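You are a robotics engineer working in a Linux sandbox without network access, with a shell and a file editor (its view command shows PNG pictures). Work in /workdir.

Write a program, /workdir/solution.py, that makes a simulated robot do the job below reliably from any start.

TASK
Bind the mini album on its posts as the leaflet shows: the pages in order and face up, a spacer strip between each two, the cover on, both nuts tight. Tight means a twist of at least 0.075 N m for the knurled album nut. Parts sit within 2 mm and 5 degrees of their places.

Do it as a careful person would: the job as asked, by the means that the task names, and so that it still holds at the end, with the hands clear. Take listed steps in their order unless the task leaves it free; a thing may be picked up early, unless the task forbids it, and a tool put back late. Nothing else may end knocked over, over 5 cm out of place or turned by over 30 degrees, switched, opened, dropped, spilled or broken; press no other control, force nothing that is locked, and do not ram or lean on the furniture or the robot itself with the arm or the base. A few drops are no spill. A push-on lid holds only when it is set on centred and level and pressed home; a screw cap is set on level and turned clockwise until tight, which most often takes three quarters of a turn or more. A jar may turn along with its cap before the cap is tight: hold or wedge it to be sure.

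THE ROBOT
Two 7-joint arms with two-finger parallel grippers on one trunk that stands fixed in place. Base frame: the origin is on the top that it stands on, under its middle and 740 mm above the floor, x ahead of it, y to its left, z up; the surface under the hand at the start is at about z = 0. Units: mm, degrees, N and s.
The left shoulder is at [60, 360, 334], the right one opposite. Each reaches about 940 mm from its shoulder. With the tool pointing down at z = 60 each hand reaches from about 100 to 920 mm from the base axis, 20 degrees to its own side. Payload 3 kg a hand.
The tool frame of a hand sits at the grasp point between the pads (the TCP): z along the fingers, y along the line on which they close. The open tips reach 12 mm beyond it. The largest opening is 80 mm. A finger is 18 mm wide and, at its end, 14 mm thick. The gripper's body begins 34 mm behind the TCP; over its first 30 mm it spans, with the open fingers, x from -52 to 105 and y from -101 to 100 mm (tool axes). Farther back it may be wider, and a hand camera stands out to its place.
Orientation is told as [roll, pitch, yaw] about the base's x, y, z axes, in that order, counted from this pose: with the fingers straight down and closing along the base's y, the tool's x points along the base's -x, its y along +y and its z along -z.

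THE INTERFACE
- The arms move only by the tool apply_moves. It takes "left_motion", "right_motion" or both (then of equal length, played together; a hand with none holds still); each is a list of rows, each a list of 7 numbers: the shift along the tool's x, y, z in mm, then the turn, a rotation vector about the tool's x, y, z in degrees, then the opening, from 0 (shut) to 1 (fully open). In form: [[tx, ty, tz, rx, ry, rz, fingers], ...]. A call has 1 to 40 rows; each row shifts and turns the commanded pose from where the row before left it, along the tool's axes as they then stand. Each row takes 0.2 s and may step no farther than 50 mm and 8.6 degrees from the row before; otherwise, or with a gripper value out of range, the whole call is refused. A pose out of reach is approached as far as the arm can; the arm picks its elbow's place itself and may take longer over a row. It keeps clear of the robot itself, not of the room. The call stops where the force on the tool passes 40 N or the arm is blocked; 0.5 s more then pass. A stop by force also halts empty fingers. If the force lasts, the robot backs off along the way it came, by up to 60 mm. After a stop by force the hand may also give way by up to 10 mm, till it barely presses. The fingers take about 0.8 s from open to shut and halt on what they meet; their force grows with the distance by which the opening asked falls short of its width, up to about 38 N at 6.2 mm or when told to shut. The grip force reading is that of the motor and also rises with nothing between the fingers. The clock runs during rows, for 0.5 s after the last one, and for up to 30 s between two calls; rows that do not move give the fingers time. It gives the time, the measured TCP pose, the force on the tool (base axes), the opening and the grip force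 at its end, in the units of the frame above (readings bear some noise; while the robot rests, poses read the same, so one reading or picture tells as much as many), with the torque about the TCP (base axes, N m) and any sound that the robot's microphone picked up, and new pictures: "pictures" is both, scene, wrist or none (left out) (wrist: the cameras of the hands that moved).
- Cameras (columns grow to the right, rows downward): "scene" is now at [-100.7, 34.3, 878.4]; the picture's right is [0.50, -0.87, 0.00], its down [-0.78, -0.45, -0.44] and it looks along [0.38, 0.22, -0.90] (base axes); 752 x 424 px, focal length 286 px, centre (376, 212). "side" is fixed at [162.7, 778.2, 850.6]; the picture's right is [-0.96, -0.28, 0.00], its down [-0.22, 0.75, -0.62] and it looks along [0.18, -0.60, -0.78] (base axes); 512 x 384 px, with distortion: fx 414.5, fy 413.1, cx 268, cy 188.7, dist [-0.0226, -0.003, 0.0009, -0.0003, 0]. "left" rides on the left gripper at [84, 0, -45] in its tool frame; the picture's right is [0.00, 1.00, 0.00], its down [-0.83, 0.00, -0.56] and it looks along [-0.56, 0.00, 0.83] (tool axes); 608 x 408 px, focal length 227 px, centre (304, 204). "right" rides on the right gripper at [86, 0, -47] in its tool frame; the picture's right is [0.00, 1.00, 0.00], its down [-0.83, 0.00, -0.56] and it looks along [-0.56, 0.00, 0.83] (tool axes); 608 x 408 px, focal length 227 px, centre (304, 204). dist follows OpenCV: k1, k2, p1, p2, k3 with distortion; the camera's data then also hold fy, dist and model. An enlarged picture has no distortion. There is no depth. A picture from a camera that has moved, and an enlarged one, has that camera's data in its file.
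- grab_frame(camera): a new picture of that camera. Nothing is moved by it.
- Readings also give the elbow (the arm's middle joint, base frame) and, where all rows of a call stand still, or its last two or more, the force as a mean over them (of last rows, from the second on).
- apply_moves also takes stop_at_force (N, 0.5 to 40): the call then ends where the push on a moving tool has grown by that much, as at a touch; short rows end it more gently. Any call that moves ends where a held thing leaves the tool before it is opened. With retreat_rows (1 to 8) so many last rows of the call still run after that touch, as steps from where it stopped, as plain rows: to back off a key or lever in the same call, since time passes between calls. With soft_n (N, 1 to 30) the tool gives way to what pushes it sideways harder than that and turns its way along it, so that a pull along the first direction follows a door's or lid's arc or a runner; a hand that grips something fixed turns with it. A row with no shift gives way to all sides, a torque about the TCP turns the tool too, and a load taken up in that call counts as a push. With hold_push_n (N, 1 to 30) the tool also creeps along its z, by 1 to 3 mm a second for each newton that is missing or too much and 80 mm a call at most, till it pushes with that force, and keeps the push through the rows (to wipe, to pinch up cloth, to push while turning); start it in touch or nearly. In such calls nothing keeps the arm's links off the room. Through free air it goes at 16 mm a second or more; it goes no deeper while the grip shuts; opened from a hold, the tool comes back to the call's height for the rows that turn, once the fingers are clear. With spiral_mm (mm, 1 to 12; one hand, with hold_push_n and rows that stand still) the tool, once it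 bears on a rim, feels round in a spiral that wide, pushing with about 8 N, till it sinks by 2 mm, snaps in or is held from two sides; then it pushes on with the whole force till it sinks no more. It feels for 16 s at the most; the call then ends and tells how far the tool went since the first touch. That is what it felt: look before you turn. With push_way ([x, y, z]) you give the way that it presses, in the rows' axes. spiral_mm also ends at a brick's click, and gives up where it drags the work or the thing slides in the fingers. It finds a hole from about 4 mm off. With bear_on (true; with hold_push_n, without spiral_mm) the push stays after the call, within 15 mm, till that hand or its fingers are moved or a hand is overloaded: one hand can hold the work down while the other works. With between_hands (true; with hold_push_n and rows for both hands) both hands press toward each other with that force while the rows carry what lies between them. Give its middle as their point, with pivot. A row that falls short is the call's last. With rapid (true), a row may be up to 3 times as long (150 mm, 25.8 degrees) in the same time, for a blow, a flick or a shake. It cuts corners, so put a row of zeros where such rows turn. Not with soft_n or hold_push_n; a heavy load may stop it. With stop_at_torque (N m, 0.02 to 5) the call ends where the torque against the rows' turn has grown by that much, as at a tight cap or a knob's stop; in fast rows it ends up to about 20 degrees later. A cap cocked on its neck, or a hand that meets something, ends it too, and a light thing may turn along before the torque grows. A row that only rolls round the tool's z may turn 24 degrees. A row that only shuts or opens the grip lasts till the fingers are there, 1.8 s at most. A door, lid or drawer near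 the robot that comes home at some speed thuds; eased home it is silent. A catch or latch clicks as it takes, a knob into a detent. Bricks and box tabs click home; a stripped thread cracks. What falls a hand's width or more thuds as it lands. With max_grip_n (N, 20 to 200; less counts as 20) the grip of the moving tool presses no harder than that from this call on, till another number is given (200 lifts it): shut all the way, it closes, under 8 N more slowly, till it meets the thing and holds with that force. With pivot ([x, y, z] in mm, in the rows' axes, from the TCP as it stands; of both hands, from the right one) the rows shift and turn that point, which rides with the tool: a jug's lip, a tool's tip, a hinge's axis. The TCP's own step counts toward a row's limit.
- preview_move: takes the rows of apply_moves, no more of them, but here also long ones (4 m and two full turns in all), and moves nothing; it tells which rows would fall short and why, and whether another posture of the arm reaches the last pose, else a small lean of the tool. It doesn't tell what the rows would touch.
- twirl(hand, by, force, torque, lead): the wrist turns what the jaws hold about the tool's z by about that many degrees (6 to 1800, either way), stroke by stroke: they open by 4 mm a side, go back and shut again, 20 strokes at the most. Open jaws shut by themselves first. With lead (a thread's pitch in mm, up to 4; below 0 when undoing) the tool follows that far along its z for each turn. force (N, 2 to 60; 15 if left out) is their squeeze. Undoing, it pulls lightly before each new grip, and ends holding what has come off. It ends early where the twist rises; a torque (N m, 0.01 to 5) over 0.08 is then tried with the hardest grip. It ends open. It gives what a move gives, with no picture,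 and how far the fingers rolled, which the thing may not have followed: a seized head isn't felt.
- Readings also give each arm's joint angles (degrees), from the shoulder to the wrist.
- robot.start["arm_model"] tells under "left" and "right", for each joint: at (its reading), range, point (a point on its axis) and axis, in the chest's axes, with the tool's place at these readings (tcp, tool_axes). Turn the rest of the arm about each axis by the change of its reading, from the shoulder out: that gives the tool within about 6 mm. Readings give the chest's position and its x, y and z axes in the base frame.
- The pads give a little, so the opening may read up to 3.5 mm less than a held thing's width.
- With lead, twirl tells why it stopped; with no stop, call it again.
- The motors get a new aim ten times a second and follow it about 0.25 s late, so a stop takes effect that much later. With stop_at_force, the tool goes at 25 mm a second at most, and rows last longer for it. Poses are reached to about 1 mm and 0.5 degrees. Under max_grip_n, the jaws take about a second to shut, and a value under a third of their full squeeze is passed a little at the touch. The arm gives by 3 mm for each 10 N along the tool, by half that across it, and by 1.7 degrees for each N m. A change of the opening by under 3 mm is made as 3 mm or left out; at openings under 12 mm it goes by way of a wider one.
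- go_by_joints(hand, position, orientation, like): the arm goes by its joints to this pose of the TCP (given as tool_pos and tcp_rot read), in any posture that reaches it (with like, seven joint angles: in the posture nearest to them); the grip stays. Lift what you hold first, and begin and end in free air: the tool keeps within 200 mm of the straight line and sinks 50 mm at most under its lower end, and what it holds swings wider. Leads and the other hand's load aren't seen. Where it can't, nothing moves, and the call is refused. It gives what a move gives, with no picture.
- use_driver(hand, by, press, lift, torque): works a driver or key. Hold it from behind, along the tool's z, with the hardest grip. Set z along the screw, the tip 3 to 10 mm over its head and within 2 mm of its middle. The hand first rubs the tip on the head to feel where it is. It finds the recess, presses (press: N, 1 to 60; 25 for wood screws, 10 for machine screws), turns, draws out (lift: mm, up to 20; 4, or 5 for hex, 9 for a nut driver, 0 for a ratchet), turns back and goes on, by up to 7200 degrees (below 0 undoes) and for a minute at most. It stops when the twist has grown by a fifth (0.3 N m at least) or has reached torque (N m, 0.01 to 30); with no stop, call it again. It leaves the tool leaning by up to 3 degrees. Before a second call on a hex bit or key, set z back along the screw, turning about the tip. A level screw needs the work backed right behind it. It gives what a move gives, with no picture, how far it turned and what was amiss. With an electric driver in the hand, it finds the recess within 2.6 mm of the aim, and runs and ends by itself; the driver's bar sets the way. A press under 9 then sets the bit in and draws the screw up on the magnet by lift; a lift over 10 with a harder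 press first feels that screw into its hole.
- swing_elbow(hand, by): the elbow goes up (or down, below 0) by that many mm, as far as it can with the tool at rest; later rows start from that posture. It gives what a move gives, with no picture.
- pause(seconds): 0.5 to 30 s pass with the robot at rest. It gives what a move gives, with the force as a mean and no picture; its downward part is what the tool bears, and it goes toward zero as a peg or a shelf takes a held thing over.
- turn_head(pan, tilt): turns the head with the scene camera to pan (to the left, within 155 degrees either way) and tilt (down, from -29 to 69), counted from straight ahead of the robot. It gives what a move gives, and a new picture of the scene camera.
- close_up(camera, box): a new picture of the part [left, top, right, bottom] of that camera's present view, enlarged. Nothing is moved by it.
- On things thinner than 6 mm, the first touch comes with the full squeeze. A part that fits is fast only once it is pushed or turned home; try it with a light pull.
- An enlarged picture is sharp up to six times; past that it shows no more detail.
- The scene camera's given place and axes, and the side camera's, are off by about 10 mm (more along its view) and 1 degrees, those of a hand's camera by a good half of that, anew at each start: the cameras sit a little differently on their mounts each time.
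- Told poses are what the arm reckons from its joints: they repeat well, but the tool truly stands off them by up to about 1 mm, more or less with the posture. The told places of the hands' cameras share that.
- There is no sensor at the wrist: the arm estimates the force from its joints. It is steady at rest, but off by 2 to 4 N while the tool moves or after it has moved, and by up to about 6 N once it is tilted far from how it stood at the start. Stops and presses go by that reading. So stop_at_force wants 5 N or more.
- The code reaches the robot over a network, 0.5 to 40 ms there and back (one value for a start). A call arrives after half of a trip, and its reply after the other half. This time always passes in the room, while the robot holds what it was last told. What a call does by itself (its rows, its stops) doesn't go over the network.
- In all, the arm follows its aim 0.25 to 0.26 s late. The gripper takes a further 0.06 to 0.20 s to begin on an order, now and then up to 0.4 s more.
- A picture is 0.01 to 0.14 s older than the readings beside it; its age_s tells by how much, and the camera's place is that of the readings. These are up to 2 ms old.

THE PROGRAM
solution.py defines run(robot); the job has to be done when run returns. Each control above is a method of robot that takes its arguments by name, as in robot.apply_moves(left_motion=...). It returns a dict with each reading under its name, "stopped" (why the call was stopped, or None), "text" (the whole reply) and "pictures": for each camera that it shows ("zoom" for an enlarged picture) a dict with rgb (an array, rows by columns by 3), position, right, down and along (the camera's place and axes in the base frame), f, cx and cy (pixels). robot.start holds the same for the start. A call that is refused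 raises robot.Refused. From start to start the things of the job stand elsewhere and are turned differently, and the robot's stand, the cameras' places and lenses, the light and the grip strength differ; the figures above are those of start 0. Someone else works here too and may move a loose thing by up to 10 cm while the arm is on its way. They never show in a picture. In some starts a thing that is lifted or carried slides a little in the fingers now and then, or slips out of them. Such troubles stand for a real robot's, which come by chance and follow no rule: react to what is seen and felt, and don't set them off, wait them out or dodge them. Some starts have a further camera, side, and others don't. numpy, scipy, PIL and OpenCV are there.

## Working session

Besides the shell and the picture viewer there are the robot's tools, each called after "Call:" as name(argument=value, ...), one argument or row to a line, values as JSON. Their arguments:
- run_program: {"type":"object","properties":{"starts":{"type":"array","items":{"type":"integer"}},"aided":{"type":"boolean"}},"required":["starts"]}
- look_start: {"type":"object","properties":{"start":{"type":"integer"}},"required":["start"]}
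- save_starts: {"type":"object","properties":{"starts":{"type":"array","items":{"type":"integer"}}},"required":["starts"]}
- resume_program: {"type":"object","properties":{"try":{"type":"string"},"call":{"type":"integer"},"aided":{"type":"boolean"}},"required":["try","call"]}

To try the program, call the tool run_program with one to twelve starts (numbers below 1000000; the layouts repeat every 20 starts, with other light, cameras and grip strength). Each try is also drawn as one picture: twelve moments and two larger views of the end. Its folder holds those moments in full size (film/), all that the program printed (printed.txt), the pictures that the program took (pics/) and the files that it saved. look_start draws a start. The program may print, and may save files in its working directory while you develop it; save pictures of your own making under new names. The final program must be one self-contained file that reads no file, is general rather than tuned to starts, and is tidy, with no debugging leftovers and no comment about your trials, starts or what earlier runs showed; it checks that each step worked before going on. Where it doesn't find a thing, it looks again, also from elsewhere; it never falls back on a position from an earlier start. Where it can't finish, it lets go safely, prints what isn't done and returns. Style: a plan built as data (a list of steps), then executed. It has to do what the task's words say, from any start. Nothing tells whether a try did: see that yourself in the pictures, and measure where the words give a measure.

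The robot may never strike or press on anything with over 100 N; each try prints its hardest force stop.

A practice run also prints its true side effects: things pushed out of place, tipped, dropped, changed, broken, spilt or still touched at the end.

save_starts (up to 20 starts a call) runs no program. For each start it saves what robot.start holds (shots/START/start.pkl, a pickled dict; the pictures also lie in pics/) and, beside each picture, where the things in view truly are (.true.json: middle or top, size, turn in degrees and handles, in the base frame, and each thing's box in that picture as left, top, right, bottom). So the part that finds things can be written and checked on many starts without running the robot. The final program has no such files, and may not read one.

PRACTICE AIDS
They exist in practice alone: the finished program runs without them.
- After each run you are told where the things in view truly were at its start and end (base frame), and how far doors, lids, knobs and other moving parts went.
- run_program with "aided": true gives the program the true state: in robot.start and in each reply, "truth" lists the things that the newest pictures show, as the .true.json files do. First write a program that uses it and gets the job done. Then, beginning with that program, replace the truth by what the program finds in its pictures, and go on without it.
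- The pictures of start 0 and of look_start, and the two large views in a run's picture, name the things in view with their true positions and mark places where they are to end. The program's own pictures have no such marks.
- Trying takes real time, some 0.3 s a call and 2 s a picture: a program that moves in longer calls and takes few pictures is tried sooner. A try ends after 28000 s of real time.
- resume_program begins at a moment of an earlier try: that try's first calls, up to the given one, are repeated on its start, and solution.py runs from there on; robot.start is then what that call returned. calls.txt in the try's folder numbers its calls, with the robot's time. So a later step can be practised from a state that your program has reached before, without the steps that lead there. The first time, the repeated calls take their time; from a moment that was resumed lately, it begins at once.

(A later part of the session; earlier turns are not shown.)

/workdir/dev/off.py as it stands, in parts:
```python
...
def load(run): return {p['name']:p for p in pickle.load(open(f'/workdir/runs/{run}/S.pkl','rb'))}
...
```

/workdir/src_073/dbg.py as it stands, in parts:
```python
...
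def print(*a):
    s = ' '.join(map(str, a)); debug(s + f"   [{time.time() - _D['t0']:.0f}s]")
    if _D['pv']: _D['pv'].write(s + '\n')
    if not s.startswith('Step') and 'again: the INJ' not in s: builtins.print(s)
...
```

Call:
run_program(
  starts=[51011,51012,51013,51014,51015,51017,51018,51019,51000,51002,51004,51006],
  aided=false,
)

```text
start 51011: the program ran to its end; ended at 1185 s after 844 calls; force stops 0; side effects: none; picture: runs/073_start51011/film.png
truly, at the start (base frame, mm): blue album page middle [340.0, -20.0, 18.0], turned -90.0 degrees; spacer strip middle [335.0, 465.0, 16.0], turned 0.0 degrees; pink album page middle [255.0, 360.0, 18.0], turned -90.0 degrees; spacer strip middle [335.0, -125.0, 16.0], turned 0.0 degrees; green album page middle [425.0, 360.0, 18.0], turned -90.0 degrees; spacer strip middle [335.0, 515.0, 16.0], turned 0.0 degrees; yellow album page middle [255.0, -20.0, 18.0], turned -90.0 degrees; spacer strip middle [335.0, -175.0, 16.0], turned 0.0 degrees; purple album page middle [340.0, 360.0, 16.0], turned -90.0 degrees; rose-print album cover middle [425.0, -20.0, 16.0], turned -90.0 degrees; knurled album nut middle [364.0, 217.0, 12.0], turned -89.0 degrees; knurled album nut middle [380.0, 130.0, 12.0], turned -90.0 degrees; mini album leaflet middle [616.0, 136.0, 133.0], turned -91.0 degrees; keepsake lid middle [590.0, -450.0, 19.0], turned -90.0 degrees; keepsake box middle [345.0, -450.0, 24.0], turned -90.0 degrees; grey craft board middle [350.0, 170.0, 7.0], turned -90.0 degrees
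truly, at the end (base frame, mm): blue album page middle [280.0, 171.0, 15.0], turned -90.0 degrees; spacer strip middle [298.0, 171.0, 16.0], turned 90.0 degrees; pink album page middle [280.0, 170.0, 22.0], turned -90.0 degrees; spacer strip middle [299.0, 170.0, 37.0], turned 90.0 degrees; green album page middle [280.0, 170.0, 29.0], turned -90.0 degrees; spacer strip middle [299.0, 171.0, 30.0], turned 90.0 degrees; yellow album page middle [280.0, 170.0, 36.0], turned -90.0 degrees; spacer strip middle [298.0, 170.0, 23.0], turned 90.0 degrees; purple album page middle [280.0, 171.0, 41.0], turned -90.0 degrees; rose-print album cover middle [280.0, 170.0, 44.0], turned -90.0 degrees; knurled album nut middle [298.0, 210.0, 53.0], turned -91.0 degrees; knurled album nut middle [298.0, 130.0, 53.0], turned -89.0 degrees; keepsake box middle [345.0, -450.0, 24.0], turned -90.0 degrees; napkin middle [549.0, 785.0, 25.0], its own corners [[579.0, 877.0, 2.0], [527.0, 819.0, 10.0], [568.0, 668.0, 0.0], [619.0, 694.0, 48.0]], 18% lying open; keepsake lid middle [590.0, -450.0, 19.0], turned -90.0 degrees
Step 1: draw the hands back
Step 2: find the board and the parts
Step 3: read the leaflet
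The leaflet's order: blue, pink, green, yellow, purple
Step 4: calibrate the right camera
Step 5: calibrate the left camera
Step 6: find the posts
Step 7: put on page 1
Step 8: put on spacer 1
Step 9: put on page 2
Step 10: put on spacer 2
Step 11: put on page 3
Step 12: put on spacer 3
Step 13: put on page 4
Step 14: put on spacer 4
Step 15: put on page 5
Step 16: put on the cover
Step 17: screw the first nut tight
Step 18: screw the second nut tight
Step 19: make sure the first nut is still tight
Step 20: clear the hands
The album is bound.

start 51012: the program ran to its end; ended at 1146 s after 797 calls; force stops 0; side effects: none; picture: runs/073_start51012/film.png
truly, at the start (base frame, mm): blue album page middle [340.0, -20.0, 18.0], turned -90.0 degrees; spacer strip middle [335.0, 465.0, 16.0], turned 0.0 degrees; pink album page middle [255.0, 360.0, 18.0], turned -90.0 degrees; spacer strip middle [335.0, -125.0, 16.0], turned 0.0 degrees; green album page middle [425.0, 360.0, 18.0], turned -90.0 degrees; spacer strip middle [335.0, 515.0, 16.0], turned 0.0 degrees; yellow album page middle [255.0, -20.0, 18.0], turned -90.0 degrees; spacer strip middle [335.0, -175.0, 16.0], turned 0.0 degrees; purple album page middle [340.0, 360.0, 16.0], turned -90.0 degrees; rose-print album cover middle [425.0, -20.0, 16.0], turned -90.0 degrees; knurled album nut middle [380.0, 210.0, 12.0], turned -90.0 degrees; knurled album nut middle [396.0, 141.0, 12.0], turned 65.0 degrees; mini album leaflet middle [608.0, 173.0, 133.0], turned -90.0 degrees; grey craft board middle [350.0, 170.0, 7.0], turned -90.0 degrees; keepsake lid middle [590.0, -450.0, 19.0], turned -90.0 degrees
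truly, at the end (base frame, mm): blue album page middle [280.0, 170.0, 15.0], turned -89.0 degrees; spacer strip middle [299.0, 170.0, 30.0], turned 91.0 degrees; pink album page middle [280.0, 170.0, 22.0], turned -89.0 degrees; spacer strip middle [299.0, 170.0, 37.0], turned 91.0 degrees; green album page middle [280.0, 170.0, 29.0], turned -89.0 degrees; spacer strip middle [299.0, 170.0, 16.0], turned 91.0 degrees; yellow album page middle [280.0, 170.0, 36.0], turned -89.0 degrees; spacer strip middle [299.0, 170.0, 23.0], turned 91.0 degrees; purple album page middle [280.0, 170.0, 41.0], turned -89.0 degrees; rose-print album cover middle [280.0, 170.0, 44.0], turned -89.0 degrees; knurled album nut middle [298.0, 210.0, 53.0], turned -90.0 degrees; knurled album nut middle [299.0, 130.0, 53.0], turned 66.0 degrees; keepsake box middle [345.0, -450.0, 24.0], turned -90.0 degrees; napkin middle [549.0, 785.0, 25.0], its own corners [[580.0, 877.0, 2.0], [527.0, 819.0, 10.0], [568.0, 668.0, 0.0], [619.0, 694.0, 48.0]], 18% lying open; keepsake lid middle [590.0, -450.0, 19.0], turned -90.0 degrees
Step 1: draw the hands back
Step 2: find the board and the parts
Step 3: read the leaflet
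The leaflet's order: blue, pink, green, yellow, purple
Step 4: calibrate the right camera
Step 5: calibrate the left camera
Step 6: find the posts
Step 7: put on page 1
Step 8: put on spacer 1
Step 9: put on page 2
Step 10: put on spacer 2
Step 11: put on page 3
Step 12: put on spacer 3
Step 13: put on page 4
Step 14: put on spacer 4
Step 15: put on page 5
Step 16: put on the cover
Step 17: screw the first nut tight
Step 18: screw the second nut tight
Step 19: make sure the first nut is still tight
Step 20: clear the hands
The album is bound.

start 51013: the program ran to its end; ended at 1166 s after 975 calls; force stops 0; side effects: none; picture: runs/073_start51013/film.png
truly, at the start (base frame, mm): blue album page middle [340.0, -20.0, 18.0], turned -90.0 degrees; spacer strip middle [335.0, 465.0, 16.0], turned 0.0 degrees; pink album page middle [255.0, 360.0, 18.0], turned -90.0 degrees; spacer strip middle [335.0, -125.0, 16.0], turned 0.0 degrees; green album page middle [425.0, 360.0, 18.0], turned -90.0 degrees; spacer strip middle [335.0, 515.0, 16.0], turned 0.0 degrees; yellow album page middle [255.0, -20.0, 18.0], turned -90.0 degrees; spacer strip middle [335.0, -175.0, 16.0], turned 0.0 degrees; purple album page middle [340.0, 360.0, 16.0], turned -90.0 degrees; rose-print album cover middle [425.0, -20.0, 16.0], turned -90.0 degrees; knurled album nut middle [380.0, 210.0, 12.0], turned -90.0 degrees; knurled album nut middle [377.0, 147.0, 12.0], turned -170.0 degrees; mini album leaflet middle [612.0, 166.0, 133.0], turned -90.0 degrees; keepsake lid middle [590.0, -450.0, 19.0], turned -90.0 degrees; grey craft board middle [350.0, 170.0, 7.0], turned -90.0 degrees; keepsake box middle [345.0, -450.0, 24.0], turned -90.0 degrees
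truly, at the end (base frame, mm): blue album page middle [279.0, 170.0, 15.0], turned -90.0 degrees; spacer strip middle [298.0, 170.0, 37.0], turned 90.0 degrees; pink album page middle [279.0, 170.0, 22.0], turned -90.0 degrees; spacer strip middle [298.0, 170.0, 30.0], turned 90.0 degrees; green album page middle [279.0, 170.0, 29.0], turned -90.0 degrees; spacer strip middle [298.0, 170.0, 16.0], turned 90.0 degrees; yellow album page middle [279.0, 170.0, 36.0], turned -90.0 degrees; spacer strip middle [298.0, 170.0, 23.0], turned 90.0 degrees; purple album page middle [280.0, 170.0, 41.0], turned -90.0 degrees; rose-print album cover middle [280.0, 170.0, 44.0], turned -90.0 degrees; knurled album nut middle [298.0, 210.0, 53.0], turned -106.0 degrees; knurled album nut middle [298.0, 130.0, 53.0], turned -169.0 degrees; keepsake box middle [345.0, -450.0, 24.0], turned -90.0 degrees; napkin middle [549.0, 785.0, 25.0], its own corners [[580.0, 877.0, 2.0], [527.0, 819.0, 10.0], [568.0, 668.0, 0.0], [619.0, 694.0, 48.0]], 18% lying open; keepsake lid middle [590.0, -450.0, 19.0], turned -90.0 degrees
Step 1: draw the hands back
Step 2: find the board and the parts
Step 3: read the leaflet
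The leaflet's order: blue, pink, green, yellow, purple
Step 4: calibrate the right camera
Step 5: calibrate the left camera
Step 6: find the posts
Step 7: put on page 1
Step 8: put on spacer 1
Step 9: put on page 2
  Trying again: the pink slipped out of the fingers
Step 10: put on spacer 2
Step 11: put on page 3
Step 12: put on spacer 3
Step 13: put on page 4
Step 14: put on spacer 4
Step 15: put on page 5
Step 16: put on the cover
Step 17: screw the first nut tight
Step 18: screw the second nut tight
Step 19: make sure the first nut is still tight
Step 20: clear the hands
The album is bound.

start 51014: the program ran to its end; ended at 1216 s after 926 calls; force stops 0; side effects: none; picture: runs/073_start51014/film.png
truly, at the start (base frame, mm): blue album page middle [340.0, -20.0, 18.0], turned -90.0 degrees; spacer strip middle [335.0, 465.0, 16.0], turned 0.0 degrees; pink album page middle [255.0, 360.0, 18.0], turned -90.0 degrees; spacer strip middle [335.0, -125.0, 16.0], turned 0.0 degrees; green album page middle [425.0, 360.0, 18.0], turned -90.0 degrees; spacer strip middle [335.0, 515.0, 16.0], turned 0.0 degrees; yellow album page middle [255.0, -20.0, 18.0], turned -90.0 degrees; spacer strip middle [335.0, -175.0, 16.0], turned 0.0 degrees; purple album page middle [340.0, 360.0, 16.0], turned -90.0 degrees; rose-print album cover middle [425.0, -20.0, 16.0], turned -90.0 degrees; knurled album nut middle [380.0, 210.0, 12.0], turned -90.0 degrees; knurled album nut middle [394.0, 129.0, 12.0], turned 46.0 degrees; mini album leaflet middle [614.0, 173.0, 133.0], turned -92.0 degrees; grey craft board middle [350.0, 170.0, 7.0], turned -90.0 degrees; album back with posts middle [280.0, 170.0, 30.0], turned -90.0 degrees; keepsake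 lid middle [590.0, -450.0, 19.0], turned -90.0 degrees
truly, at the end (base frame, mm): blue album page middle [280.0, 171.0, 15.0], turned -89.0 degrees; spacer strip middle [299.0, 171.0, 16.0], turned 91.0 degrees; pink album page middle [280.0, 171.0, 22.0], turned -89.0 degrees; spacer strip middle [299.0, 171.0, 37.0], turned 91.0 degrees; green album page middle [280.0, 171.0, 29.0], turned -89.0 degrees; spacer strip middle [299.0, 172.0, 30.0], turned 91.0 degrees; yellow album page middle [280.0, 171.0, 36.0], turned -89.0 degrees; spacer strip middle [299.0, 172.0, 23.0], turned 91.0 degrees; purple album page middle [280.0, 171.0, 41.0], turned -89.0 degrees; rose-print album cover middle [280.0, 171.0, 44.0], turned -89.0 degrees; knurled album nut middle [298.0, 211.0, 53.0], turned -91.0 degrees; knurled album nut middle [299.0, 131.0, 53.0], turned 20.0 degrees; keepsake box middle [345.0, -450.0, 24.0], turned -90.0 degrees; napkin middle [549.0, 785.0, 25.0], its own corners [[580.0, 877.0, 2.0], [527.0, 819.0, 10.0], [568.0, 668.0, 0.0], [619.0, 694.0, 48.0]], 18% lying open; keepsake lid middle [590.0, -450.0, 19.0], turned -90.0 degrees
Step 1: draw the hands back
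Step 2: find the board and the parts
Step 3: read the leaflet
The leaflet's order: blue, pink, green, yellow, purple
Step 4: calibrate the right camera
Step 5: calibrate the left camera
Step 6: find the posts
Step 7: put on page 1
Step 8: put on spacer 1
Step 9: put on page 2
Step 10: put on spacer 2
Step 11: put on page 3
Step 12: put on spacer 3
Step 13: put on page 4
Step 14: put on spacer 4
Step 15: put on page 5
Step 16: put on the cover
Step 17: screw the first nut tight
Step 18: screw the second nut tight
  Trying again: the nut has moved, or is hidden from close by
Step 19: make sure the first nut is still tight
Step 20: clear the hands
The album is bound.

start 51015: the program ran to its end; ended at 1220 s after 893 calls; force stops 0; side effects: none; picture: runs/073_start51015/film.png
truly, at the start (base frame, mm): blue album page middle [340.0, -20.0, 18.0], turned -90.0 degrees; spacer strip middle [335.0, 465.0, 16.0], turned 0.0 degrees; pink album page middle [255.0, 360.0, 18.0], turned -90.0 degrees; spacer strip middle [335.0, -125.0, 16.0], turned 0.0 degrees; green album page middle [425.0, 360.0, 18.0], turned -90.0 degrees; spacer strip middle [335.0, 515.0, 16.0], turned 0.0 degrees; yellow album page middle [255.0, -20.0, 18.0], turned -90.0 degrees; spacer strip middle [335.0, -175.0, 16.0], turned 0.0 degrees; purple album page middle [340.0, 360.0, 16.0], turned -90.0 degrees; rose-print album cover middle [425.0, -20.0, 16.0], turned -90.0 degrees; knurled album nut middle [380.0, 210.0, 12.0], turned -90.0 degrees; knurled album nut middle [366.0, 124.0, 12.0], turned 178.0 degrees; mini album leaflet middle [614.0, 196.0, 133.0], turned -88.0 degrees; keepsake lid middle [590.0, -450.0, 19.0], turned -90.0 degrees; grey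 craft board middle [350.0, 170.0, 7.0], turned -90.0 degrees; keepsake box middle [345.0, -450.0, 24.0], turned -90.0 degrees
truly, at the end (base frame, mm): blue album page middle [280.0, 171.0, 15.0], turned -90.0 degrees; spacer strip middle [298.0, 170.0, 16.0], turned 90.0 degrees; pink album page middle [280.0, 171.0, 22.0], turned -90.0 degrees; spacer strip middle [298.0, 170.0, 37.0], turned 90.0 degrees; green album page middle [280.0, 170.0, 29.0], turned -90.0 degrees; spacer strip middle [298.0, 170.0, 23.0], turned 90.0 degrees; yellow album page middle [280.0, 171.0, 36.0], turned -90.0 degrees; spacer strip middle [298.0, 170.0, 30.0], turned 90.0 degrees; purple album page middle [280.0, 170.0, 41.0], turned -90.0 degrees; rose-print album cover middle [280.0, 170.0, 44.0], turned -90.0 degrees; knurled album nut middle [298.0, 210.0, 53.0], turned -91.0 degrees; knurled album nut middle [299.0, 130.0, 53.0], turned 177.0 degrees; keepsake box middle [345.0, -450.0, 24.0], turned -90.0 degrees; napkin middle [549.0, 785.0, 25.0], its own corners [[580.0, 877.0, 2.0], [527.0, 819.0, 10.0], [568.0, 668.0, 0.0], [619.0, 694.0, 48.0]], 18% lying open; keepsake lid middle [590.0, -450.0, 19.0], turned -90.0 degrees
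Step 1: draw the hands back
Step 2: find the board and the parts
Step 3: read the leaflet
The leaflet's order: blue, pink, green, yellow, purple
Step 4: calibrate the right camera
Step 5: calibrate the left camera
Step 6: find the posts
Step 7: put on page 1
Step 8: put on spacer 1
Step 9: put on page 2
Step 10: put on spacer 2
Step 11: put on page 3
Step 12: put on spacer 3
Step 13: put on page 4
Step 14: put on spacer 4
Step 15: put on page 5
Step 16: put on the cover
Step 17: screw the first nut tight
Step 18: screw the second nut tight
Step 19: make sure the first nut is still tight
Step 20: clear the hands
The album is bound.

start 51017: the program ran to its end; ended at 1289 s after 937 calls; force stops 0; side effects: none; picture: runs/073_start51017/film.png
truly, at the start (base frame, mm): blue album page middle [290.0, 30.0, 18.0], turned -90.0 degrees; spacer strip middle [285.0, 515.0, 16.0], turned 0.0 degrees; pink album page middle [205.0, 410.0, 18.0], turned -90.0 degrees; spacer strip middle [285.0, -75.0, 16.0], turned 0.0 degrees; green album page middle [375.0, 410.0, 18.0], turned -90.0 degrees; spacer strip middle [285.0, 565.0, 16.0], turned 0.0 degrees; yellow album page middle [205.0, 30.0, 18.0], turned -90.0 degrees; spacer strip middle [285.0, -125.0, 16.0], turned 0.0 degrees; purple album page middle [290.0, 410.0, 16.0], turned -90.0 degrees; rose-print album cover middle [375.0, 30.0, 16.0], turned -90.0 degrees; knurled album nut middle [330.0, 260.0, 12.0], turned -90.0 degrees; knurled album nut middle [312.0, 198.0, 12.0], turned -24.0 degrees; mini album leaflet middle [570.0, 230.0, 133.0], turned -89.0 degrees; grey craft board middle [300.0, 220.0, 7.0], turned -90.0 degrees; album back with posts middle [230.0, 220.0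, 30.0], turned -90.0 degrees; keepsake lid middle [540.0, -400.0, 19.0], turned -90.0 degrees
truly, at the end (base frame, mm): blue album page middle [230.0, 221.0, 15.0], turned -89.0 degrees; spacer strip middle [248.0, 221.0, 16.0], turned 91.0 degrees; pink album page middle [230.0, 220.0, 22.0], turned -89.0 degrees; spacer strip middle [248.0, 221.0, 23.0], turned 91.0 degrees; green album page middle [230.0, 220.0, 29.0], turned -89.0 degrees; spacer strip middle [248.0, 221.0, 37.0], turned 91.0 degrees; yellow album page middle [230.0, 220.0, 36.0], turned -89.0 degrees; spacer strip middle [248.0, 221.0, 30.0], turned 91.0 degrees; purple album page middle [230.0, 220.0, 41.0], turned -89.0 degrees; rose-print album cover middle [230.0, 220.0, 44.0], turned -89.0 degrees; knurled album nut middle [248.0, 261.0, 53.0], turned -96.0 degrees; knurled album nut middle [249.0, 181.0, 53.0], turned -12.0 degrees; keepsake box middle [295.0, -400.0, 24.0], turned -90.0 degrees; napkin middle [499.0, 835.0, 25.0], its own corners [[530.0, 927.0, 2.0], [477.0, 869.0, 10.0], [518.0, 718.0, 0.0], [569.0, 744.0, 48.0]], 18% lying open; keepsake lid middle [540.0, -400.0, 19.0], turned -90.0 degrees
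Step 1: draw the hands back
Step 2: find the board and the parts
Step 3: read the leaflet
The leaflet's order: blue, pink, green, yellow, purple
Step 4: calibrate the right camera
Step 5: calibrate the left camera
Step 6: find the posts
Step 7: put on page 1
Step 8: put on spacer 1
Step 9: put on page 2
Step 10: put on spacer 2
Step 11: put on page 3
Step 12: put on spacer 3
Step 13: put on page 4
Step 14: put on spacer 4
Step 15: put on page 5
Step 16: put on the cover
Step 17: screw the first nut tight
Step 18: screw the second nut tight
Step 19: make sure the first nut is still tight
Step 20: clear the hands
The album is bound.

start 51018: the program ran to its end; ended at 269 s after 197 calls; force stops 0; side effects: none; picture: runs/073_start51018/film.png
truly, at the start (base frame, mm): blue album page middle [290.0, 30.0, 18.0], turned -90.0 degrees; spacer strip middle [285.0, 515.0, 16.0], turned 0.0 degrees; pink album page middle [205.0, 410.0, 18.0], turned -90.0 degrees; spacer strip middle [285.0, -75.0, 16.0], turned 0.0 degrees; green album page middle [375.0, 410.0, 18.0], turned -90.0 degrees; spacer strip middle [285.0, 565.0, 16.0], turned 0.0 degrees; yellow album page middle [205.0, 30.0, 18.0], turned -90.0 degrees; spacer strip middle [285.0, -125.0, 16.0], turned 0.0 degrees; purple album page middle [290.0, 410.0, 16.0], turned -90.0 degrees; rose-print album cover middle [375.0, 30.0, 16.0], turned -90.0 degrees; knurled album nut middle [330.0, 260.0, 12.0], turned -90.0 degrees; knurled album nut middle [330.0, 180.0, 12.0], turned -90.0 degrees; mini album leaflet middle [570.0, 223.0, 133.0], turned -89.0 degrees; keepsake lid middle [540.0, -400.0, 19.0], turned -90.0 degrees; grey craft board middle [300.0, 220.0, 7.0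], turned -90.0 degrees
truly, at the end (base frame, mm): blue album page middle [235.0, 221.0, 15.0], turned -90.0 degrees; spacer strip middle [289.0, 515.0, 16.0], turned 0.0 degrees; pink album page middle [209.0, 410.0, 18.0], turned -90.0 degrees; spacer strip middle [289.0, -75.0, 16.0], turned 0.0 degrees; green album page middle [379.0, 410.0, 18.0], turned -90.0 degrees; spacer strip middle [289.0, 565.0, 16.0], turned 0.0 degrees; yellow album page middle [209.0, 30.0, 18.0], turned -90.0 degrees; spacer strip middle [289.0, -125.0, 16.0], turned 0.0 degrees; purple album page middle [294.0, 410.0, 16.0], turned -90.0 degrees; rose-print album cover middle [379.0, 30.0, 16.0], turned -90.0 degrees; knurled album nut middle [334.0, 260.0, 12.0], turned -90.0 degrees; knurled album nut middle [334.0, 180.0, 12.0], turned -90.0 degrees; keepsake box middle [295.0, -400.0, 24.0], turned -90.0 degrees; napkin middle [499.0, 835.0, 25.0], its own corners [[530.0, 927.0, 2.0], [477.0, 869.0, 10.0], [518.0, 718.0, 0.0], [569.0, 744.0, 48.0]], 18% lying open; keepsake lid middle [540.0, -400.0, 19.0], turned -90.0 degrees
Step 1: draw the hands back
Step 2: find the board and the parts
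Step 3: read the leaflet
The leaflet's order: blue, pink, green, yellow, purple
Step 4: calibrate the right camera
Step 5: calibrate the left camera
Step 6: find the posts
Step 7: put on page 1
Stopped: the blue does not lie flat on the stack
Not done: put on page 1; put on spacer 1; put on page 2; put on spacer 2; put on page 3; put on spacer 3; put on page 4; put on spacer 4; put on page 5; put on the cover; screw the first nut tight; screw the second nut tight; make sure the first nut is still tight; clear the hands

start 51019: the program ran to its end; ended at 1133 s after 823 calls; force stops 0; side effects: none; picture: runs/073_start51019/film.png
truly, at the start (base frame, mm): blue album page middle [290.0, -120.0, 18.0], turned -90.0 degrees; spacer strip middle [285.0, 365.0, 16.0], turned 0.0 degrees; pink album page middle [205.0, 260.0, 18.0], turned -90.0 degrees; spacer strip middle [285.0, -225.0, 16.0], turned 0.0 degrees; green album page middle [375.0, 260.0, 18.0], turned -90.0 degrees; spacer strip middle [285.0, 415.0, 16.0], turned 0.0 degrees; yellow album page middle [205.0, -120.0, 18.0], turned -90.0 degrees; spacer strip middle [285.0, -275.0, 16.0], turned 0.0 degrees; purple album page middle [290.0, 260.0, 16.0], turned -90.0 degrees; rose-print album cover middle [375.0, -120.0, 16.0], turned -90.0 degrees; knurled album nut middle [330.0, 110.0, 12.0], turned -90.0 degrees; knurled album nut middle [330.0, 30.0, 12.0], turned -90.0 degrees; mini album leaflet middle [563.0, 53.0, 133.0], turned -90.0 degrees; keepsake box middle [295.0, -550.0, 24.0], turned -90.0 degrees; keepsake lid middle [540.0, -550.0, 19.0], turned -90.0 degrees; grey craft board middle [300.0, 70.0, 7.0], turned -90.0 degrees
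truly, at the end (base frame, mm): blue album page middle [230.0, 70.0, 15.0], turned -90.0 degrees; spacer strip middle [248.0, 70.0, 16.0], turned 90.0 degrees; pink album page middle [230.0, 70.0, 22.0], turned -90.0 degrees; spacer strip middle [249.0, 70.0, 37.0], turned 90.0 degrees; green album page middle [230.0, 70.0, 29.0], turned -90.0 degrees; spacer strip middle [248.0, 70.0, 23.0], turned 90.0 degrees; yellow album page middle [230.0, 70.0, 36.0], turned -90.0 degrees; spacer strip middle [248.0, 70.0, 30.0], turned 90.0 degrees; purple album page middle [230.0, 70.0, 41.0], turned -90.0 degrees; rose-print album cover middle [230.0, 70.0, 44.0], turned -90.0 degrees; knurled album nut middle [248.0, 30.0, 53.0], turned -90.0 degrees; knurled album nut middle [248.0, 110.0, 53.0], turned 174.0 degrees; keepsake box middle [295.0, -550.0, 24.0], turned -90.0 degrees; napkin middle [499.0, 685.0, 25.0], its own corners [[529.0, 777.0, 2.0], [477.0, 719.0, 10.0], [518.0, 568.0, 0.0], [569.0, 594.0, 48.0]], 18% lying open; keepsake lid middle [540.0, -550.0, 19.0], turned -90.0 degrees
Step 1: draw the hands back
Step 2: find the board and the parts
Step 3: read the leaflet
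The leaflet's order: blue, pink, green, yellow, purple
Step 4: calibrate the right camera
Step 5: calibrate the left camera
Step 6: find the posts
Step 7: put on page 1
Step 8: put on spacer 1
Step 9: put on page 2
Step 10: put on spacer 2
Step 11: put on page 3
Step 12: put on spacer 3
Step 13: put on page 4
Step 14: put on spacer 4
Step 15: put on page 5
Step 16: put on the cover
Step 17: screw the first nut tight
Step 18: screw the second nut tight
Step 19: make sure the first nut is still tight
Step 20: clear the hands
The album is bound.

start 51000: the program ran to its end; ended at 1150 s after 882 calls; force stops 0; side effects: none; picture: runs/073_start51000/film.png
truly, at the start (base frame, mm): blue album page middle [340.0, -20.0, 18.0], turned -90.0 degrees; spacer strip middle [335.0, 465.0, 16.0], turned 0.0 degrees; pink album page middle [255.0, 360.0, 18.0], turned -90.0 degrees; spacer strip middle [335.0, -125.0, 16.0], turned 0.0 degrees; green album page middle [425.0, 360.0, 18.0], turned -90.0 degrees; spacer strip middle [335.0, 515.0, 16.0], turned 0.0 degrees; yellow album page middle [255.0, -20.0, 18.0], turned -90.0 degrees; spacer strip middle [335.0, -175.0, 16.0], turned 0.0 degrees; purple album page middle [340.0, 360.0, 16.0], turned -90.0 degrees; rose-print album cover middle [425.0, -20.0, 16.0], turned -90.0 degrees; knurled album nut middle [380.0, 210.0, 12.0], turned -90.0 degrees; knurled album nut middle [380.0, 130.0, 12.0], turned -90.0 degrees; mini album leaflet middle [613.0, 295.0, 133.0], turned -89.0 degrees; keepsake lid middle [590.0, -450.0, 19.0], turned -90.0 degrees; grey craft board middle [350.0, 170.0, 7.0], turned -90.0 degrees; album back with posts middle [280.0, 170.0, 30.0], turned -90.0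 degrees
truly, at the end (base frame, mm): blue album page middle [281.0, 169.0, 15.0], turned -90.0 degrees; spacer strip middle [299.0, 170.0, 16.0], turned 90.0 degrees; pink album page middle [281.0, 170.0, 22.0], turned -90.0 degrees; spacer strip middle [299.0, 170.0, 37.0], turned 90.0 degrees; green album page middle [281.0, 169.0, 29.0], turned -90.0 degrees; spacer strip middle [299.0, 170.0, 30.0], turned 90.0 degrees; yellow album page middle [281.0, 169.0, 36.0], turned -90.0 degrees; spacer strip middle [299.0, 170.0, 23.0], turned 90.0 degrees; purple album page middle [281.0, 169.0, 41.0], turned -90.0 degrees; rose-print album cover middle [281.0, 170.0, 44.0], turned -90.0 degrees; knurled album nut middle [299.0, 210.0, 53.0], turned 178.0 degrees; knurled album nut middle [299.0, 130.0, 53.0], turned -90.0 degrees; keepsake box middle [345.0, -450.0, 24.0], turned -90.0 degrees; napkin middle [549.0, 785.0, 25.0], its own corners [[579.0, 877.0, 2.0], [527.0, 819.0, 10.0], [568.0, 668.0, 0.0], [619.0, 694.0, 48.0]], 18% lying open; keepsake lid middle [590.0, -450.0, 19.0], turned -90.0 degrees
Step 1: draw the hands back
Step 2: find the board and the parts
Step 3: read the leaflet
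The leaflet's order: blue, pink, green, yellow, purple
Step 4: calibrate the right camera
Step 5: calibrate the left camera
Step 6: find the posts
Step 7: put on page 1
Step 8: put on spacer 1
Step 9: put on page 2
Step 10: put on spacer 2
Step 11: put on page 3
Step 12: put on spacer 3
Step 13: put on page 4
Step 14: put on spacer 4
Step 15: put on page 5
Step 16: put on the cover
Step 17: screw the first nut tight
Step 18: screw the second nut tight
  Trying again: the nut is not where it was
Step 19: make sure the first nut is still tight
Step 20: clear the hands
The album is bound.

start 51002: the program ran to its end; ended at 1129 s after 778 calls; force stops 0; side effects: none; picture: runs/073_start51002/film.png
truly, at the start (base frame, mm): blue album page middle [340.0, -20.0, 18.0], turned -90.0 degrees; spacer strip middle [335.0, 465.0, 16.0], turned 0.0 degrees; pink album page middle [255.0, 360.0, 18.0], turned -90.0 degrees; spacer strip middle [335.0, -125.0, 16.0], turned 0.0 degrees; green album page middle [425.0, 360.0, 18.0], turned -90.0 degrees; spacer strip middle [335.0, 515.0, 16.0], turned 0.0 degrees; yellow album page middle [255.0, -20.0, 18.0], turned -90.0 degrees; spacer strip middle [335.0, -175.0, 16.0], turned 0.0 degrees; purple album page middle [340.0, 360.0, 16.0], turned -90.0 degrees; rose-print album cover middle [425.0, -20.0, 16.0], turned -90.0 degrees; knurled album nut middle [396.0, 220.0, 12.0], turned 76.0 degrees; knurled album nut middle [380.0, 130.0, 12.0], turned -90.0 degrees; mini album leaflet middle [619.0, 201.0, 133.0], turned -91.0 degrees; keepsake lid middle [590.0, -450.0, 19.0], turned -90.0 degrees; grey craft board middle [350.0, 170.0, 7.0], turned -90.0 degrees; keepsake box middle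 [345.0, -450.0, 24.0], turned -90.0 degrees
truly, at the end (base frame, mm): blue album page middle [279.0, 171.0, 15.0], turned -90.0 degrees; spacer strip middle [298.0, 170.0, 37.0], turned 90.0 degrees; pink album page middle [279.0, 170.0, 22.0], turned -90.0 degrees; spacer strip middle [298.0, 171.0, 16.0], turned 90.0 degrees; green album page middle [279.0, 171.0, 29.0], turned -90.0 degrees; spacer strip middle [298.0, 171.0, 30.0], turned 90.0 degrees; yellow album page middle [279.0, 171.0, 36.0], turned -90.0 degrees; spacer strip middle [298.0, 171.0, 23.0], turned 90.0 degrees; purple album page middle [279.0, 171.0, 41.0], turned -90.0 degrees; rose-print album cover middle [279.0, 171.0, 44.0], turned -90.0 degrees; knurled album nut middle [298.0, 211.0, 53.0], turned 31.0 degrees; knurled album nut middle [298.0, 131.0, 53.0], turned -90.0 degrees; keepsake box middle [345.0, -450.0, 24.0], turned -90.0 degrees; napkin middle [549.0, 785.0, 25.0], its own corners [[579.0, 877.0, 2.0], [527.0, 819.0, 10.0], [568.0, 668.0, 0.0], [619.0, 694.0, 48.0]], 18% lying open; keepsake lid middle [590.0, -450.0, 19.0], turned -90.0 degrees
Step 1: draw the hands back
Step 2: find the board and the parts
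Step 3: read the leaflet
The leaflet's order: blue, pink, green, yellow, purple
Step 4: calibrate the right camera
Step 5: calibrate the left camera
Step 6: find the posts
Step 7: put on page 1
Step 8: put on spacer 1
Step 9: put on page 2
Step 10: put on spacer 2
Step 11: put on page 3
Step 12: put on spacer 3
Step 13: put on page 4
Step 14: put on spacer 4
Step 15: put on page 5
Step 16: put on the cover
Step 17: screw the first nut tight
Step 18: screw the second nut tight
Step 19: make sure the first nut is still tight
Step 20: clear the hands
The album is bound.

start 51004: the program ran to its end; ended at 1116 s after 775 calls; force stops 0; side effects: none; picture: runs/073_start51004/film.png
truly, at the start (base frame, mm): blue album page middle [340.0, -20.0, 18.0], turned -90.0 degrees; spacer strip middle [335.0, 465.0, 16.0], turned 0.0 degrees; pink album page middle [255.0, 360.0, 18.0], turned -90.0 degrees; spacer strip middle [335.0, -125.0, 16.0], turned 0.0 degrees; green album page middle [425.0, 360.0, 18.0], turned -90.0 degrees; spacer strip middle [335.0, 515.0, 16.0], turned 0.0 degrees; yellow album page middle [255.0, -20.0, 18.0], turned -90.0 degrees; spacer strip middle [335.0, -175.0, 16.0], turned 0.0 degrees; purple album page middle [340.0, 360.0, 16.0], turned -90.0 degrees; rose-print album cover middle [425.0, -20.0, 16.0], turned -90.0 degrees; knurled album nut middle [380.0, 210.0, 12.0], turned -90.0 degrees; knurled album nut middle [380.0, 130.0, 12.0], turned -90.0 degrees; mini album leaflet middle [609.0, 150.0, 133.0], turned -90.0 degrees; keepsake lid middle [590.0, -450.0, 19.0], turned -90.0 degrees; grey craft board middle [350.0, 170.0, 7.0], turned -90.0 degrees; keepsake box middle [345.0, -450.0,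 24.0], turned -90.0 degrees
truly, at the end (base frame, mm): blue album page middle [280.0, 170.0, 15.0], turned -90.0 degrees; spacer strip middle [298.0, 170.0, 23.0], turned 90.0 degrees; pink album page middle [280.0, 170.0, 22.0], turned -90.0 degrees; spacer strip middle [298.0, 170.0, 16.0], turned 90.0 degrees; green album page middle [280.0, 170.0, 29.0], turned -90.0 degrees; spacer strip middle [298.0, 170.0, 30.0], turned 90.0 degrees; yellow album page middle [280.0, 170.0, 36.0], turned -90.0 degrees; spacer strip middle [299.0, 170.0, 37.0], turned 90.0 degrees; purple album page middle [280.0, 170.0, 41.0], turned -90.0 degrees; rose-print album cover middle [280.0, 170.0, 44.0], turned -90.0 degrees; knurled album nut middle [298.0, 210.0, 53.0], turned -90.0 degrees; knurled album nut middle [299.0, 130.0, 53.0], turned -89.0 degrees; keepsake box middle [345.0, -450.0, 24.0], turned -90.0 degrees; napkin middle [549.0, 785.0, 25.0], its own corners [[580.0, 877.0, 2.0], [527.0, 819.0, 10.0], [568.0, 668.0, 0.0], [619.0, 694.0, 48.0]], 18% lying open; keepsake lid middle [590.0, -450.0, 19.0], turned -90.0 degrees
Step 1: draw the hands back
Step 2: find the board and the parts
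Step 3: read the leaflet
The leaflet's order: blue, pink, green, yellow, purple
Step 4: calibrate the right camera
Step 5: calibrate the left camera
Step 6: find the posts
Step 7: put on page 1
Step 8: put on spacer 1
Step 9: put on page 2
Step 10: put on spacer 2
Step 11: put on page 3
Step 12: put on spacer 3
Step 13: put on page 4
Step 14: put on spacer 4
Step 15: put on page 5
Step 16: put on the cover
Step 17: screw the first nut tight
Step 18: screw the second nut tight
Step 19: make sure the first nut is still tight
Step 20: clear the hands
The album is bound.

start 51006: the program ran to its end; ended at 1455 s after 890 calls; force stops 0; side effects: none; picture: runs/073_start51006/film.png
truly, at the start (base frame, mm): blue album page middle [290.0, 80.0, 18.0], turned -90.0 degrees; spacer strip middle [285.0, 565.0, 16.0], turned 0.0 degrees; pink album page middle [205.0, 460.0, 18.0], turned -90.0 degrees; spacer strip middle [285.0, -25.0, 16.0], turned 0.0 degrees; green album page middle [375.0, 460.0, 18.0], turned -90.0 degrees; spacer strip middle [285.0, 615.0, 16.0], turned 0.0 degrees; yellow album page middle [205.0, 80.0, 18.0], turned -90.0 degrees; spacer strip middle [285.0, -75.0, 16.0], turned 0.0 degrees; purple album page middle [290.0, 460.0, 16.0], turned -90.0 degrees; rose-print album cover middle [375.0, 80.0, 16.0], turned -90.0 degrees; knurled album nut middle [330.0, 310.0, 12.0], turned -90.0 degrees; knurled album nut middle [330.0, 230.0, 12.0], turned -90.0 degrees; mini album leaflet middle [564.0, 252.0, 133.0], turned -92.0 degrees; grey craft board middle [300.0, 270.0, 7.0], turned -90.0 degrees; album back with posts middle [230.0, 270.0, 30.0], turned -90.0 degrees; keepsake lid middle [540.0, -350.0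, 19.0], turned -90.0 degrees
truly, at the end (base frame, mm): blue album page middle [230.0, 271.0, 15.0], turned -89.0 degrees; spacer strip middle [249.0, 271.0, 23.0], turned 91.0 degrees; pink album page middle [230.0, 271.0, 22.0], turned -89.0 degrees; spacer strip middle [249.0, 271.0, 30.0], turned 91.0 degrees; green album page middle [230.0, 271.0, 29.0], turned -89.0 degrees; spacer strip middle [249.0, 271.0, 37.0], turned 91.0 degrees; yellow album page middle [230.0, 271.0, 36.0], turned -89.0 degrees; spacer strip middle [249.0, 271.0, 16.0], turned 91.0 degrees; purple album page middle [230.0, 271.0, 41.0], turned -90.0 degrees; rose-print album cover middle [230.0, 271.0, 44.0], turned -90.0 degrees; knurled album nut middle [248.0, 311.0, 53.0], turned -20.0 degrees; knurled album nut middle [249.0, 231.0, 53.0], turned -90.0 degrees; keepsake box middle [295.0, -350.0, 24.0], turned -90.0 degrees; napkin middle [499.0, 885.0, 25.0], its own corners [[530.0, 977.0, 2.0], [477.0, 919.0, 10.0], [518.0, 768.0, 0.0], [569.0, 794.0, 48.0]], 18% lying open
Step 1: draw the hands back
Step 2: find the board and the parts
Step 3: read the leaflet
The leaflet's order: blue, pink, green, yellow, purple
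Step 4: calibrate the right camera
Step 5: calibrate the left camera
Step 6: find the posts
Step 7: put on page 1
Step 8: put on spacer 1
Step 9: put on page 2
Step 10: put on spacer 2
Step 11: put on page 3
Step 12: put on spacer 3
Step 13: put on page 4
Step 14: put on spacer 4
Step 15: put on page 5
Step 16: put on the cover
Step 17: screw the first nut tight
Step 18: screw the second nut tight
Step 19: make sure the first nut is still tight
Step 20: clear the hands
The album is bound.
```

```bash
cd /workdir && tail -n 75 runs/073_start51018/calls.txt | cut -c1-260; ls runs/073_start51018 runs/073_start51018/pics | tail -40
```

```text
123 186.0 s pause
124 186.0 s close_up
125 186.8 s apply_moves
126 188.4 s apply_moves
127 190.0 s apply_moves
128 191.1 s apply_moves
129 191.2 s preview_move
130 194.3 s apply_moves
131 195.3 s pause
132 195.4 s close_up
133 195.4 s close_up
134 195.6 s preview_move
135 196.4 s apply_moves
136 197.3 s apply_moves
137 198.0 s apply_moves
138 198.9 s apply_moves
139 199.9 s apply_moves
140 200.9 s pause
141 200.9 s close_up
142 201.0 s close_up
143 204.5 s apply_moves
144 205.2 s apply_moves
145 206.8 s apply_moves
146 208.1 s apply_moves
147 208.2 s preview_move
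148 209.5 s apply_moves
149 210.5 s pause
150 210.6 s close_up
151 210.6 s preview_move
152 211.9 s apply_moves
153 213.0 s pause
154 213.0 s close_up
155 213.3 s preview_move
156 215.2 s apply_moves
157 219.7 s apply_moves
158 221.3 s apply_moves
159 221.3 s preview_move
160 223.2 s apply_moves
161 224.3 s pause
162 224.3 s close_up
163 224.4 s preview_move
164 225.7 s apply_moves
165 226.7 s pause
166 226.7 s close_up
167 227.4 s preview_move
168 229.3 s apply_moves
169 234.0 s apply_moves
170 235.5 s apply_moves
171 235.6 s preview_move
172 237.5 s apply_moves
173 238.5 s pause
174 238.6 s close_up
175 238.6 s preview_move
176 239.9 s apply_moves
177 241.0 s pause
178 241.0 s close_up
179 241.5 s preview_move
180 243.3 s apply_moves
181 247.8 s apply_moves
182 249.3 s apply_moves
183 249.3 s preview_move
184 251.3 s apply_moves
185 252.3 s pause
186 252.3 s close_up
187 252.4 s preview_move
188 253.7 s apply_moves
189 254.7 s pause
190 254.8 s close_up
191 255.0 s preview_move
192 256.9 s apply_moves
193 261.4 s apply_moves
194 262.9 s apply_moves
195 263.0 s preview_move
196 265.3 s apply_moves
197 268.7 s go_by_joints
101_zoom.json
101_zoom.png
105_zoom.json
105_zoom.png
119_zoom.json
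119_zoom.png
124_zoom.json
124_zoom.png
133_zoom.json
133_zoom.png
138_zoom.json
138_zoom.png
144_zoom.json
144_zoom.png
148_zoom.json
148_zoom.png
157_zoom.json
157_zoom.png
158_zoom.json
158_zoom.png
167_zoom.json
167_zoom.png
168_zoom.json
168_zoom.png
176_zoom.json
176_zoom.png
181_zoom.json
181_zoom.png
190_zoom.json
190_zoom.png
194_zoom.json
194_zoom.png
203_zoom.json
203_zoom.png
207_zoom.json
207_zoom.png
216_zoom.json
216_zoom.png
220_zoom.json
220_zoom.png
```

View /workdir/runs/073_start51018/film.png

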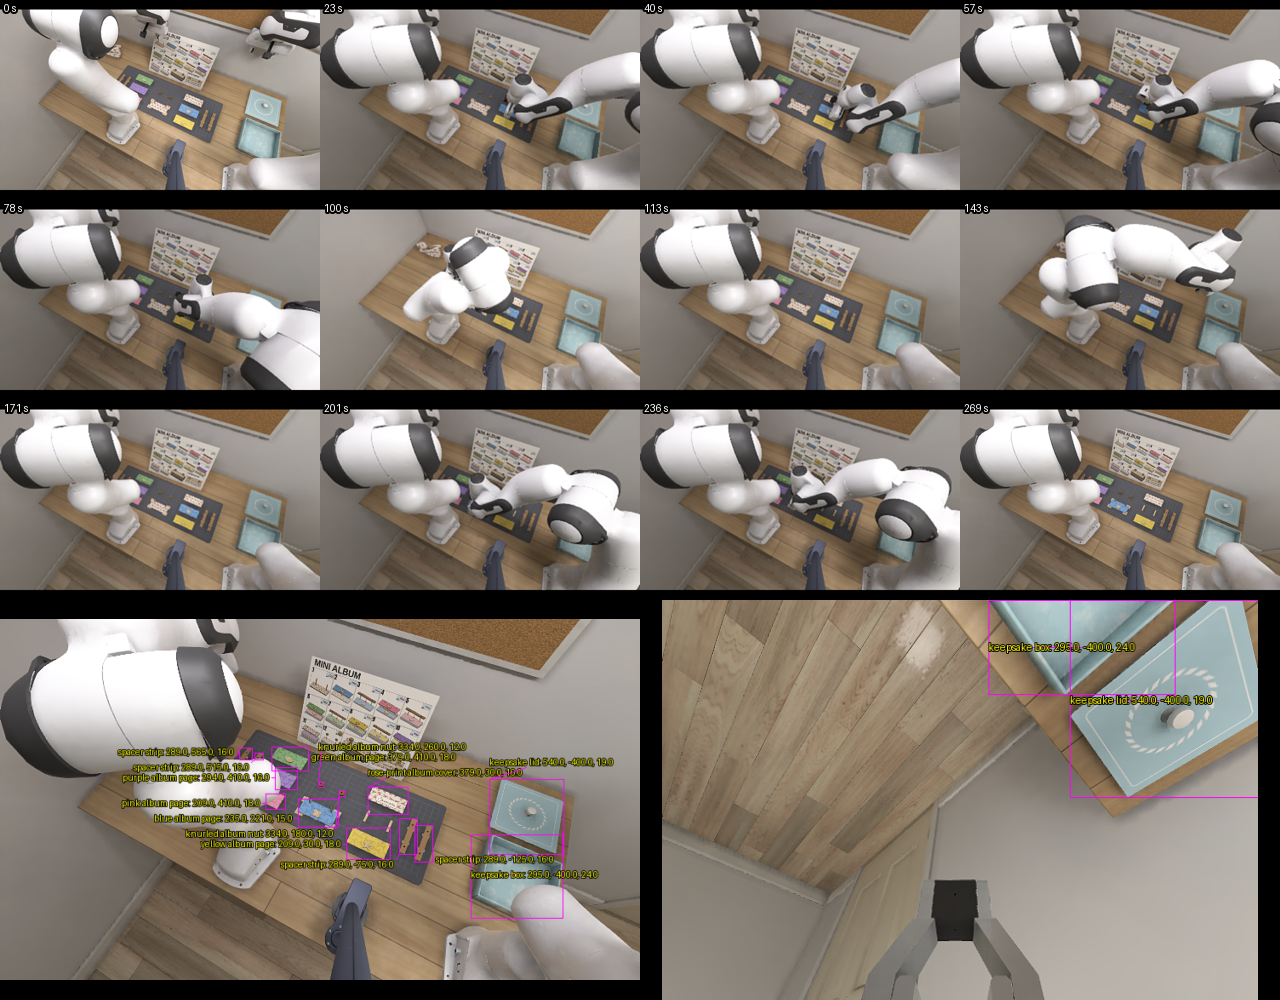

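```bash
cd /workdir && python3 - <<'E'
import cv2, numpy as np, json
d='runs/073_start51018/pics/'
ims=[]
for n in ['133','138','144','148','157','158','167','168','176','181','216','220']:
    im=cv2.imread(d+n+'_zoom.png'); im=cv2.resize(im[::-1,::-1].copy(),(456,306))
    j=json.load(open(d+n+'_zoom.json'))
    cv2.putText(im,n+' '+str(np.round(j.get('position',[0]),1)),(5,18),0,0.5,(0,255,255),1)
    ims.append(im)
cv2.imwrite('dev/a.jpg',np.vstack([np.hstack(ims[i:i+3]) for i in range(0,12,3)]))
E
ls runs/073_start51018; sed -n 100,124p runs/073_start51018/calls.txt
```

```text
calls.txt
film
film.png
pics
printed.txt
solution.py
100 161.9 s apply_moves
101 162.9 s pause
102 163.0 s close_up
103 163.9 s preview_move
104 167.6 s apply_moves
105 170.6 s go_by_joints
106 174.1 s go_by_joints
107 174.1 s preview_move
108 176.5 s apply_moves
109 177.5 s pause
110 177.5 s close_up
111 177.6 s preview_move
112 178.9 s apply_moves
113 179.9 s pause
114 180.0 s close_up
115 180.2 s preview_move
116 180.3 s preview_move
117 180.3 s preview_move
118 182.2 s apply_moves
119 183.2 s pause
120 183.3 s close_up
121 184.0 s preview_move
122 185.0 s apply_moves
123 186.0 s pause
124 186.0 s close_up
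```

View /workdir/dev/a.jpg

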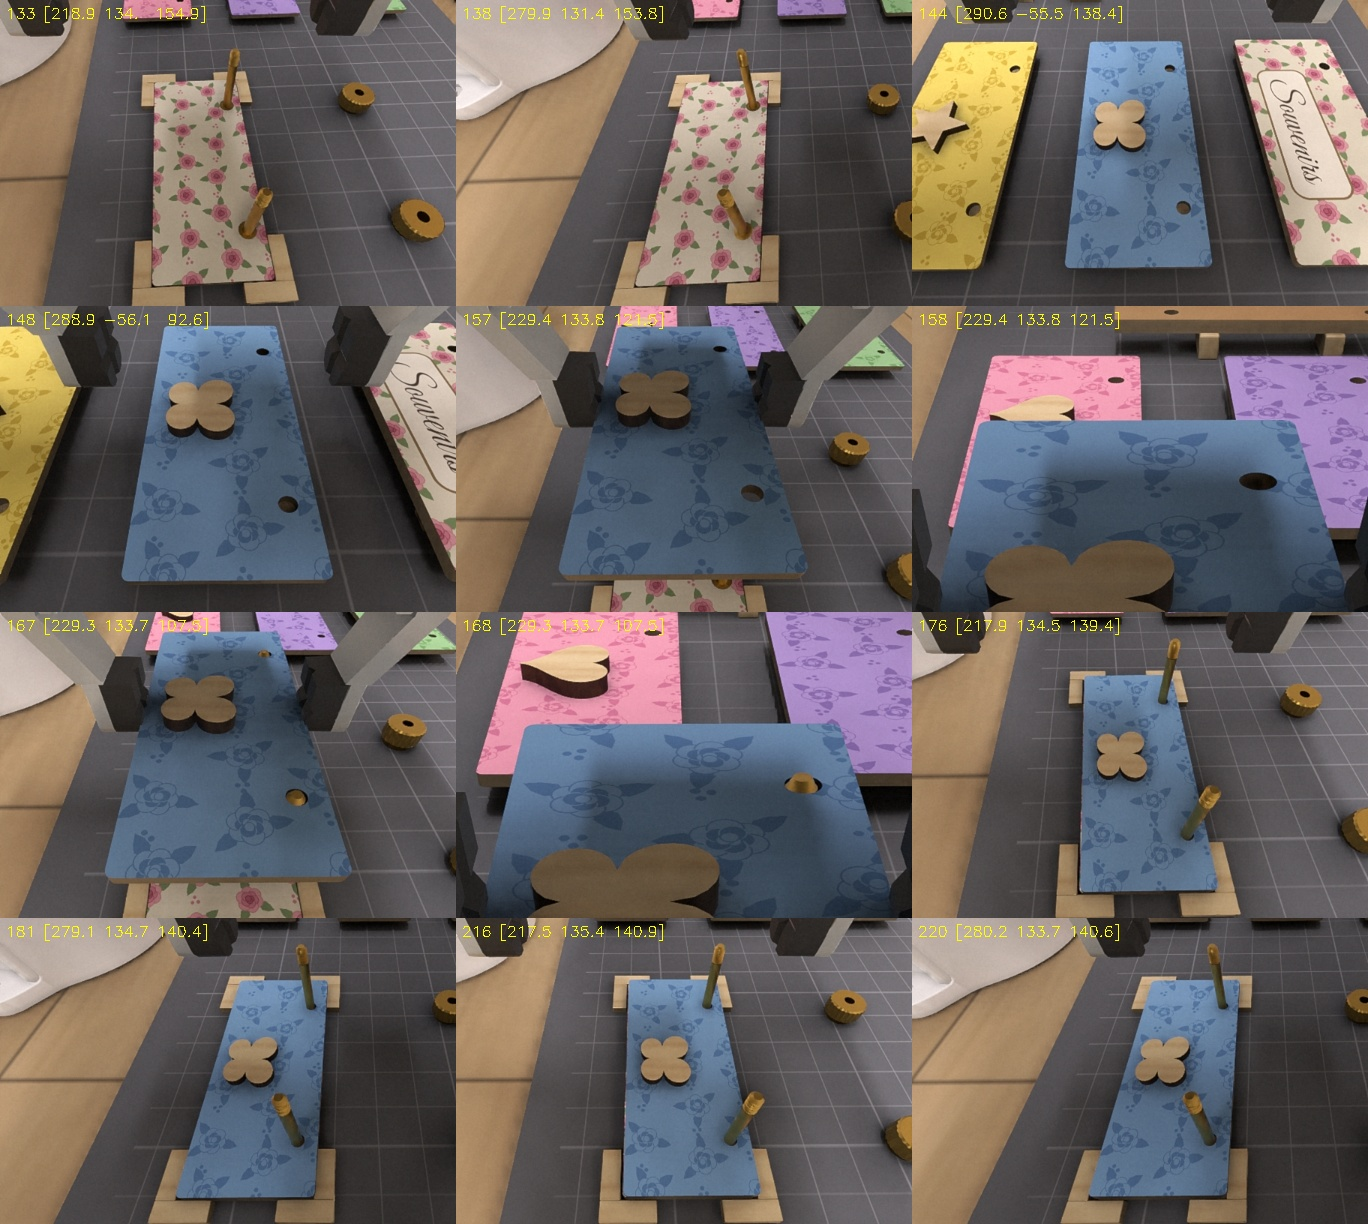

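```bash
cd /workdir && cat > dev/exp_074.py <<'E'
import numpy as np
def run(robot):
    def rep(tag, r):
        t = robot.grab_frame(camera='right').get('truth') or []
        s = {x['name'][:10]: x.get('centre') for x in t if any(k in x['name'] for k in ('back', 'blue', 'pink'))}
        print(tag, r['right_tool_pos'], r['right_tcp_rot'], 'F', r['right_force'], 'w', r['right_gripper_width'], s)
    rep('after lowering', robot.start)
    print(robot.start['text'][-400:])
    rep('rise 0.6', robot.apply_moves(right_motion=[[0, 0, -0.6, 0, 0, 0, 0]]))
    rep('open', robot.apply_moves(right_motion=[[0, 0, 0, 0, 0, 0, 0.8]]))
    rep('up', robot.apply_moves(right_motion=[[0, 0, -15, 0, 0, 0, 0.8]]))
E
cp dev/exp_074.py solution.py
```

```text
(no output)
```

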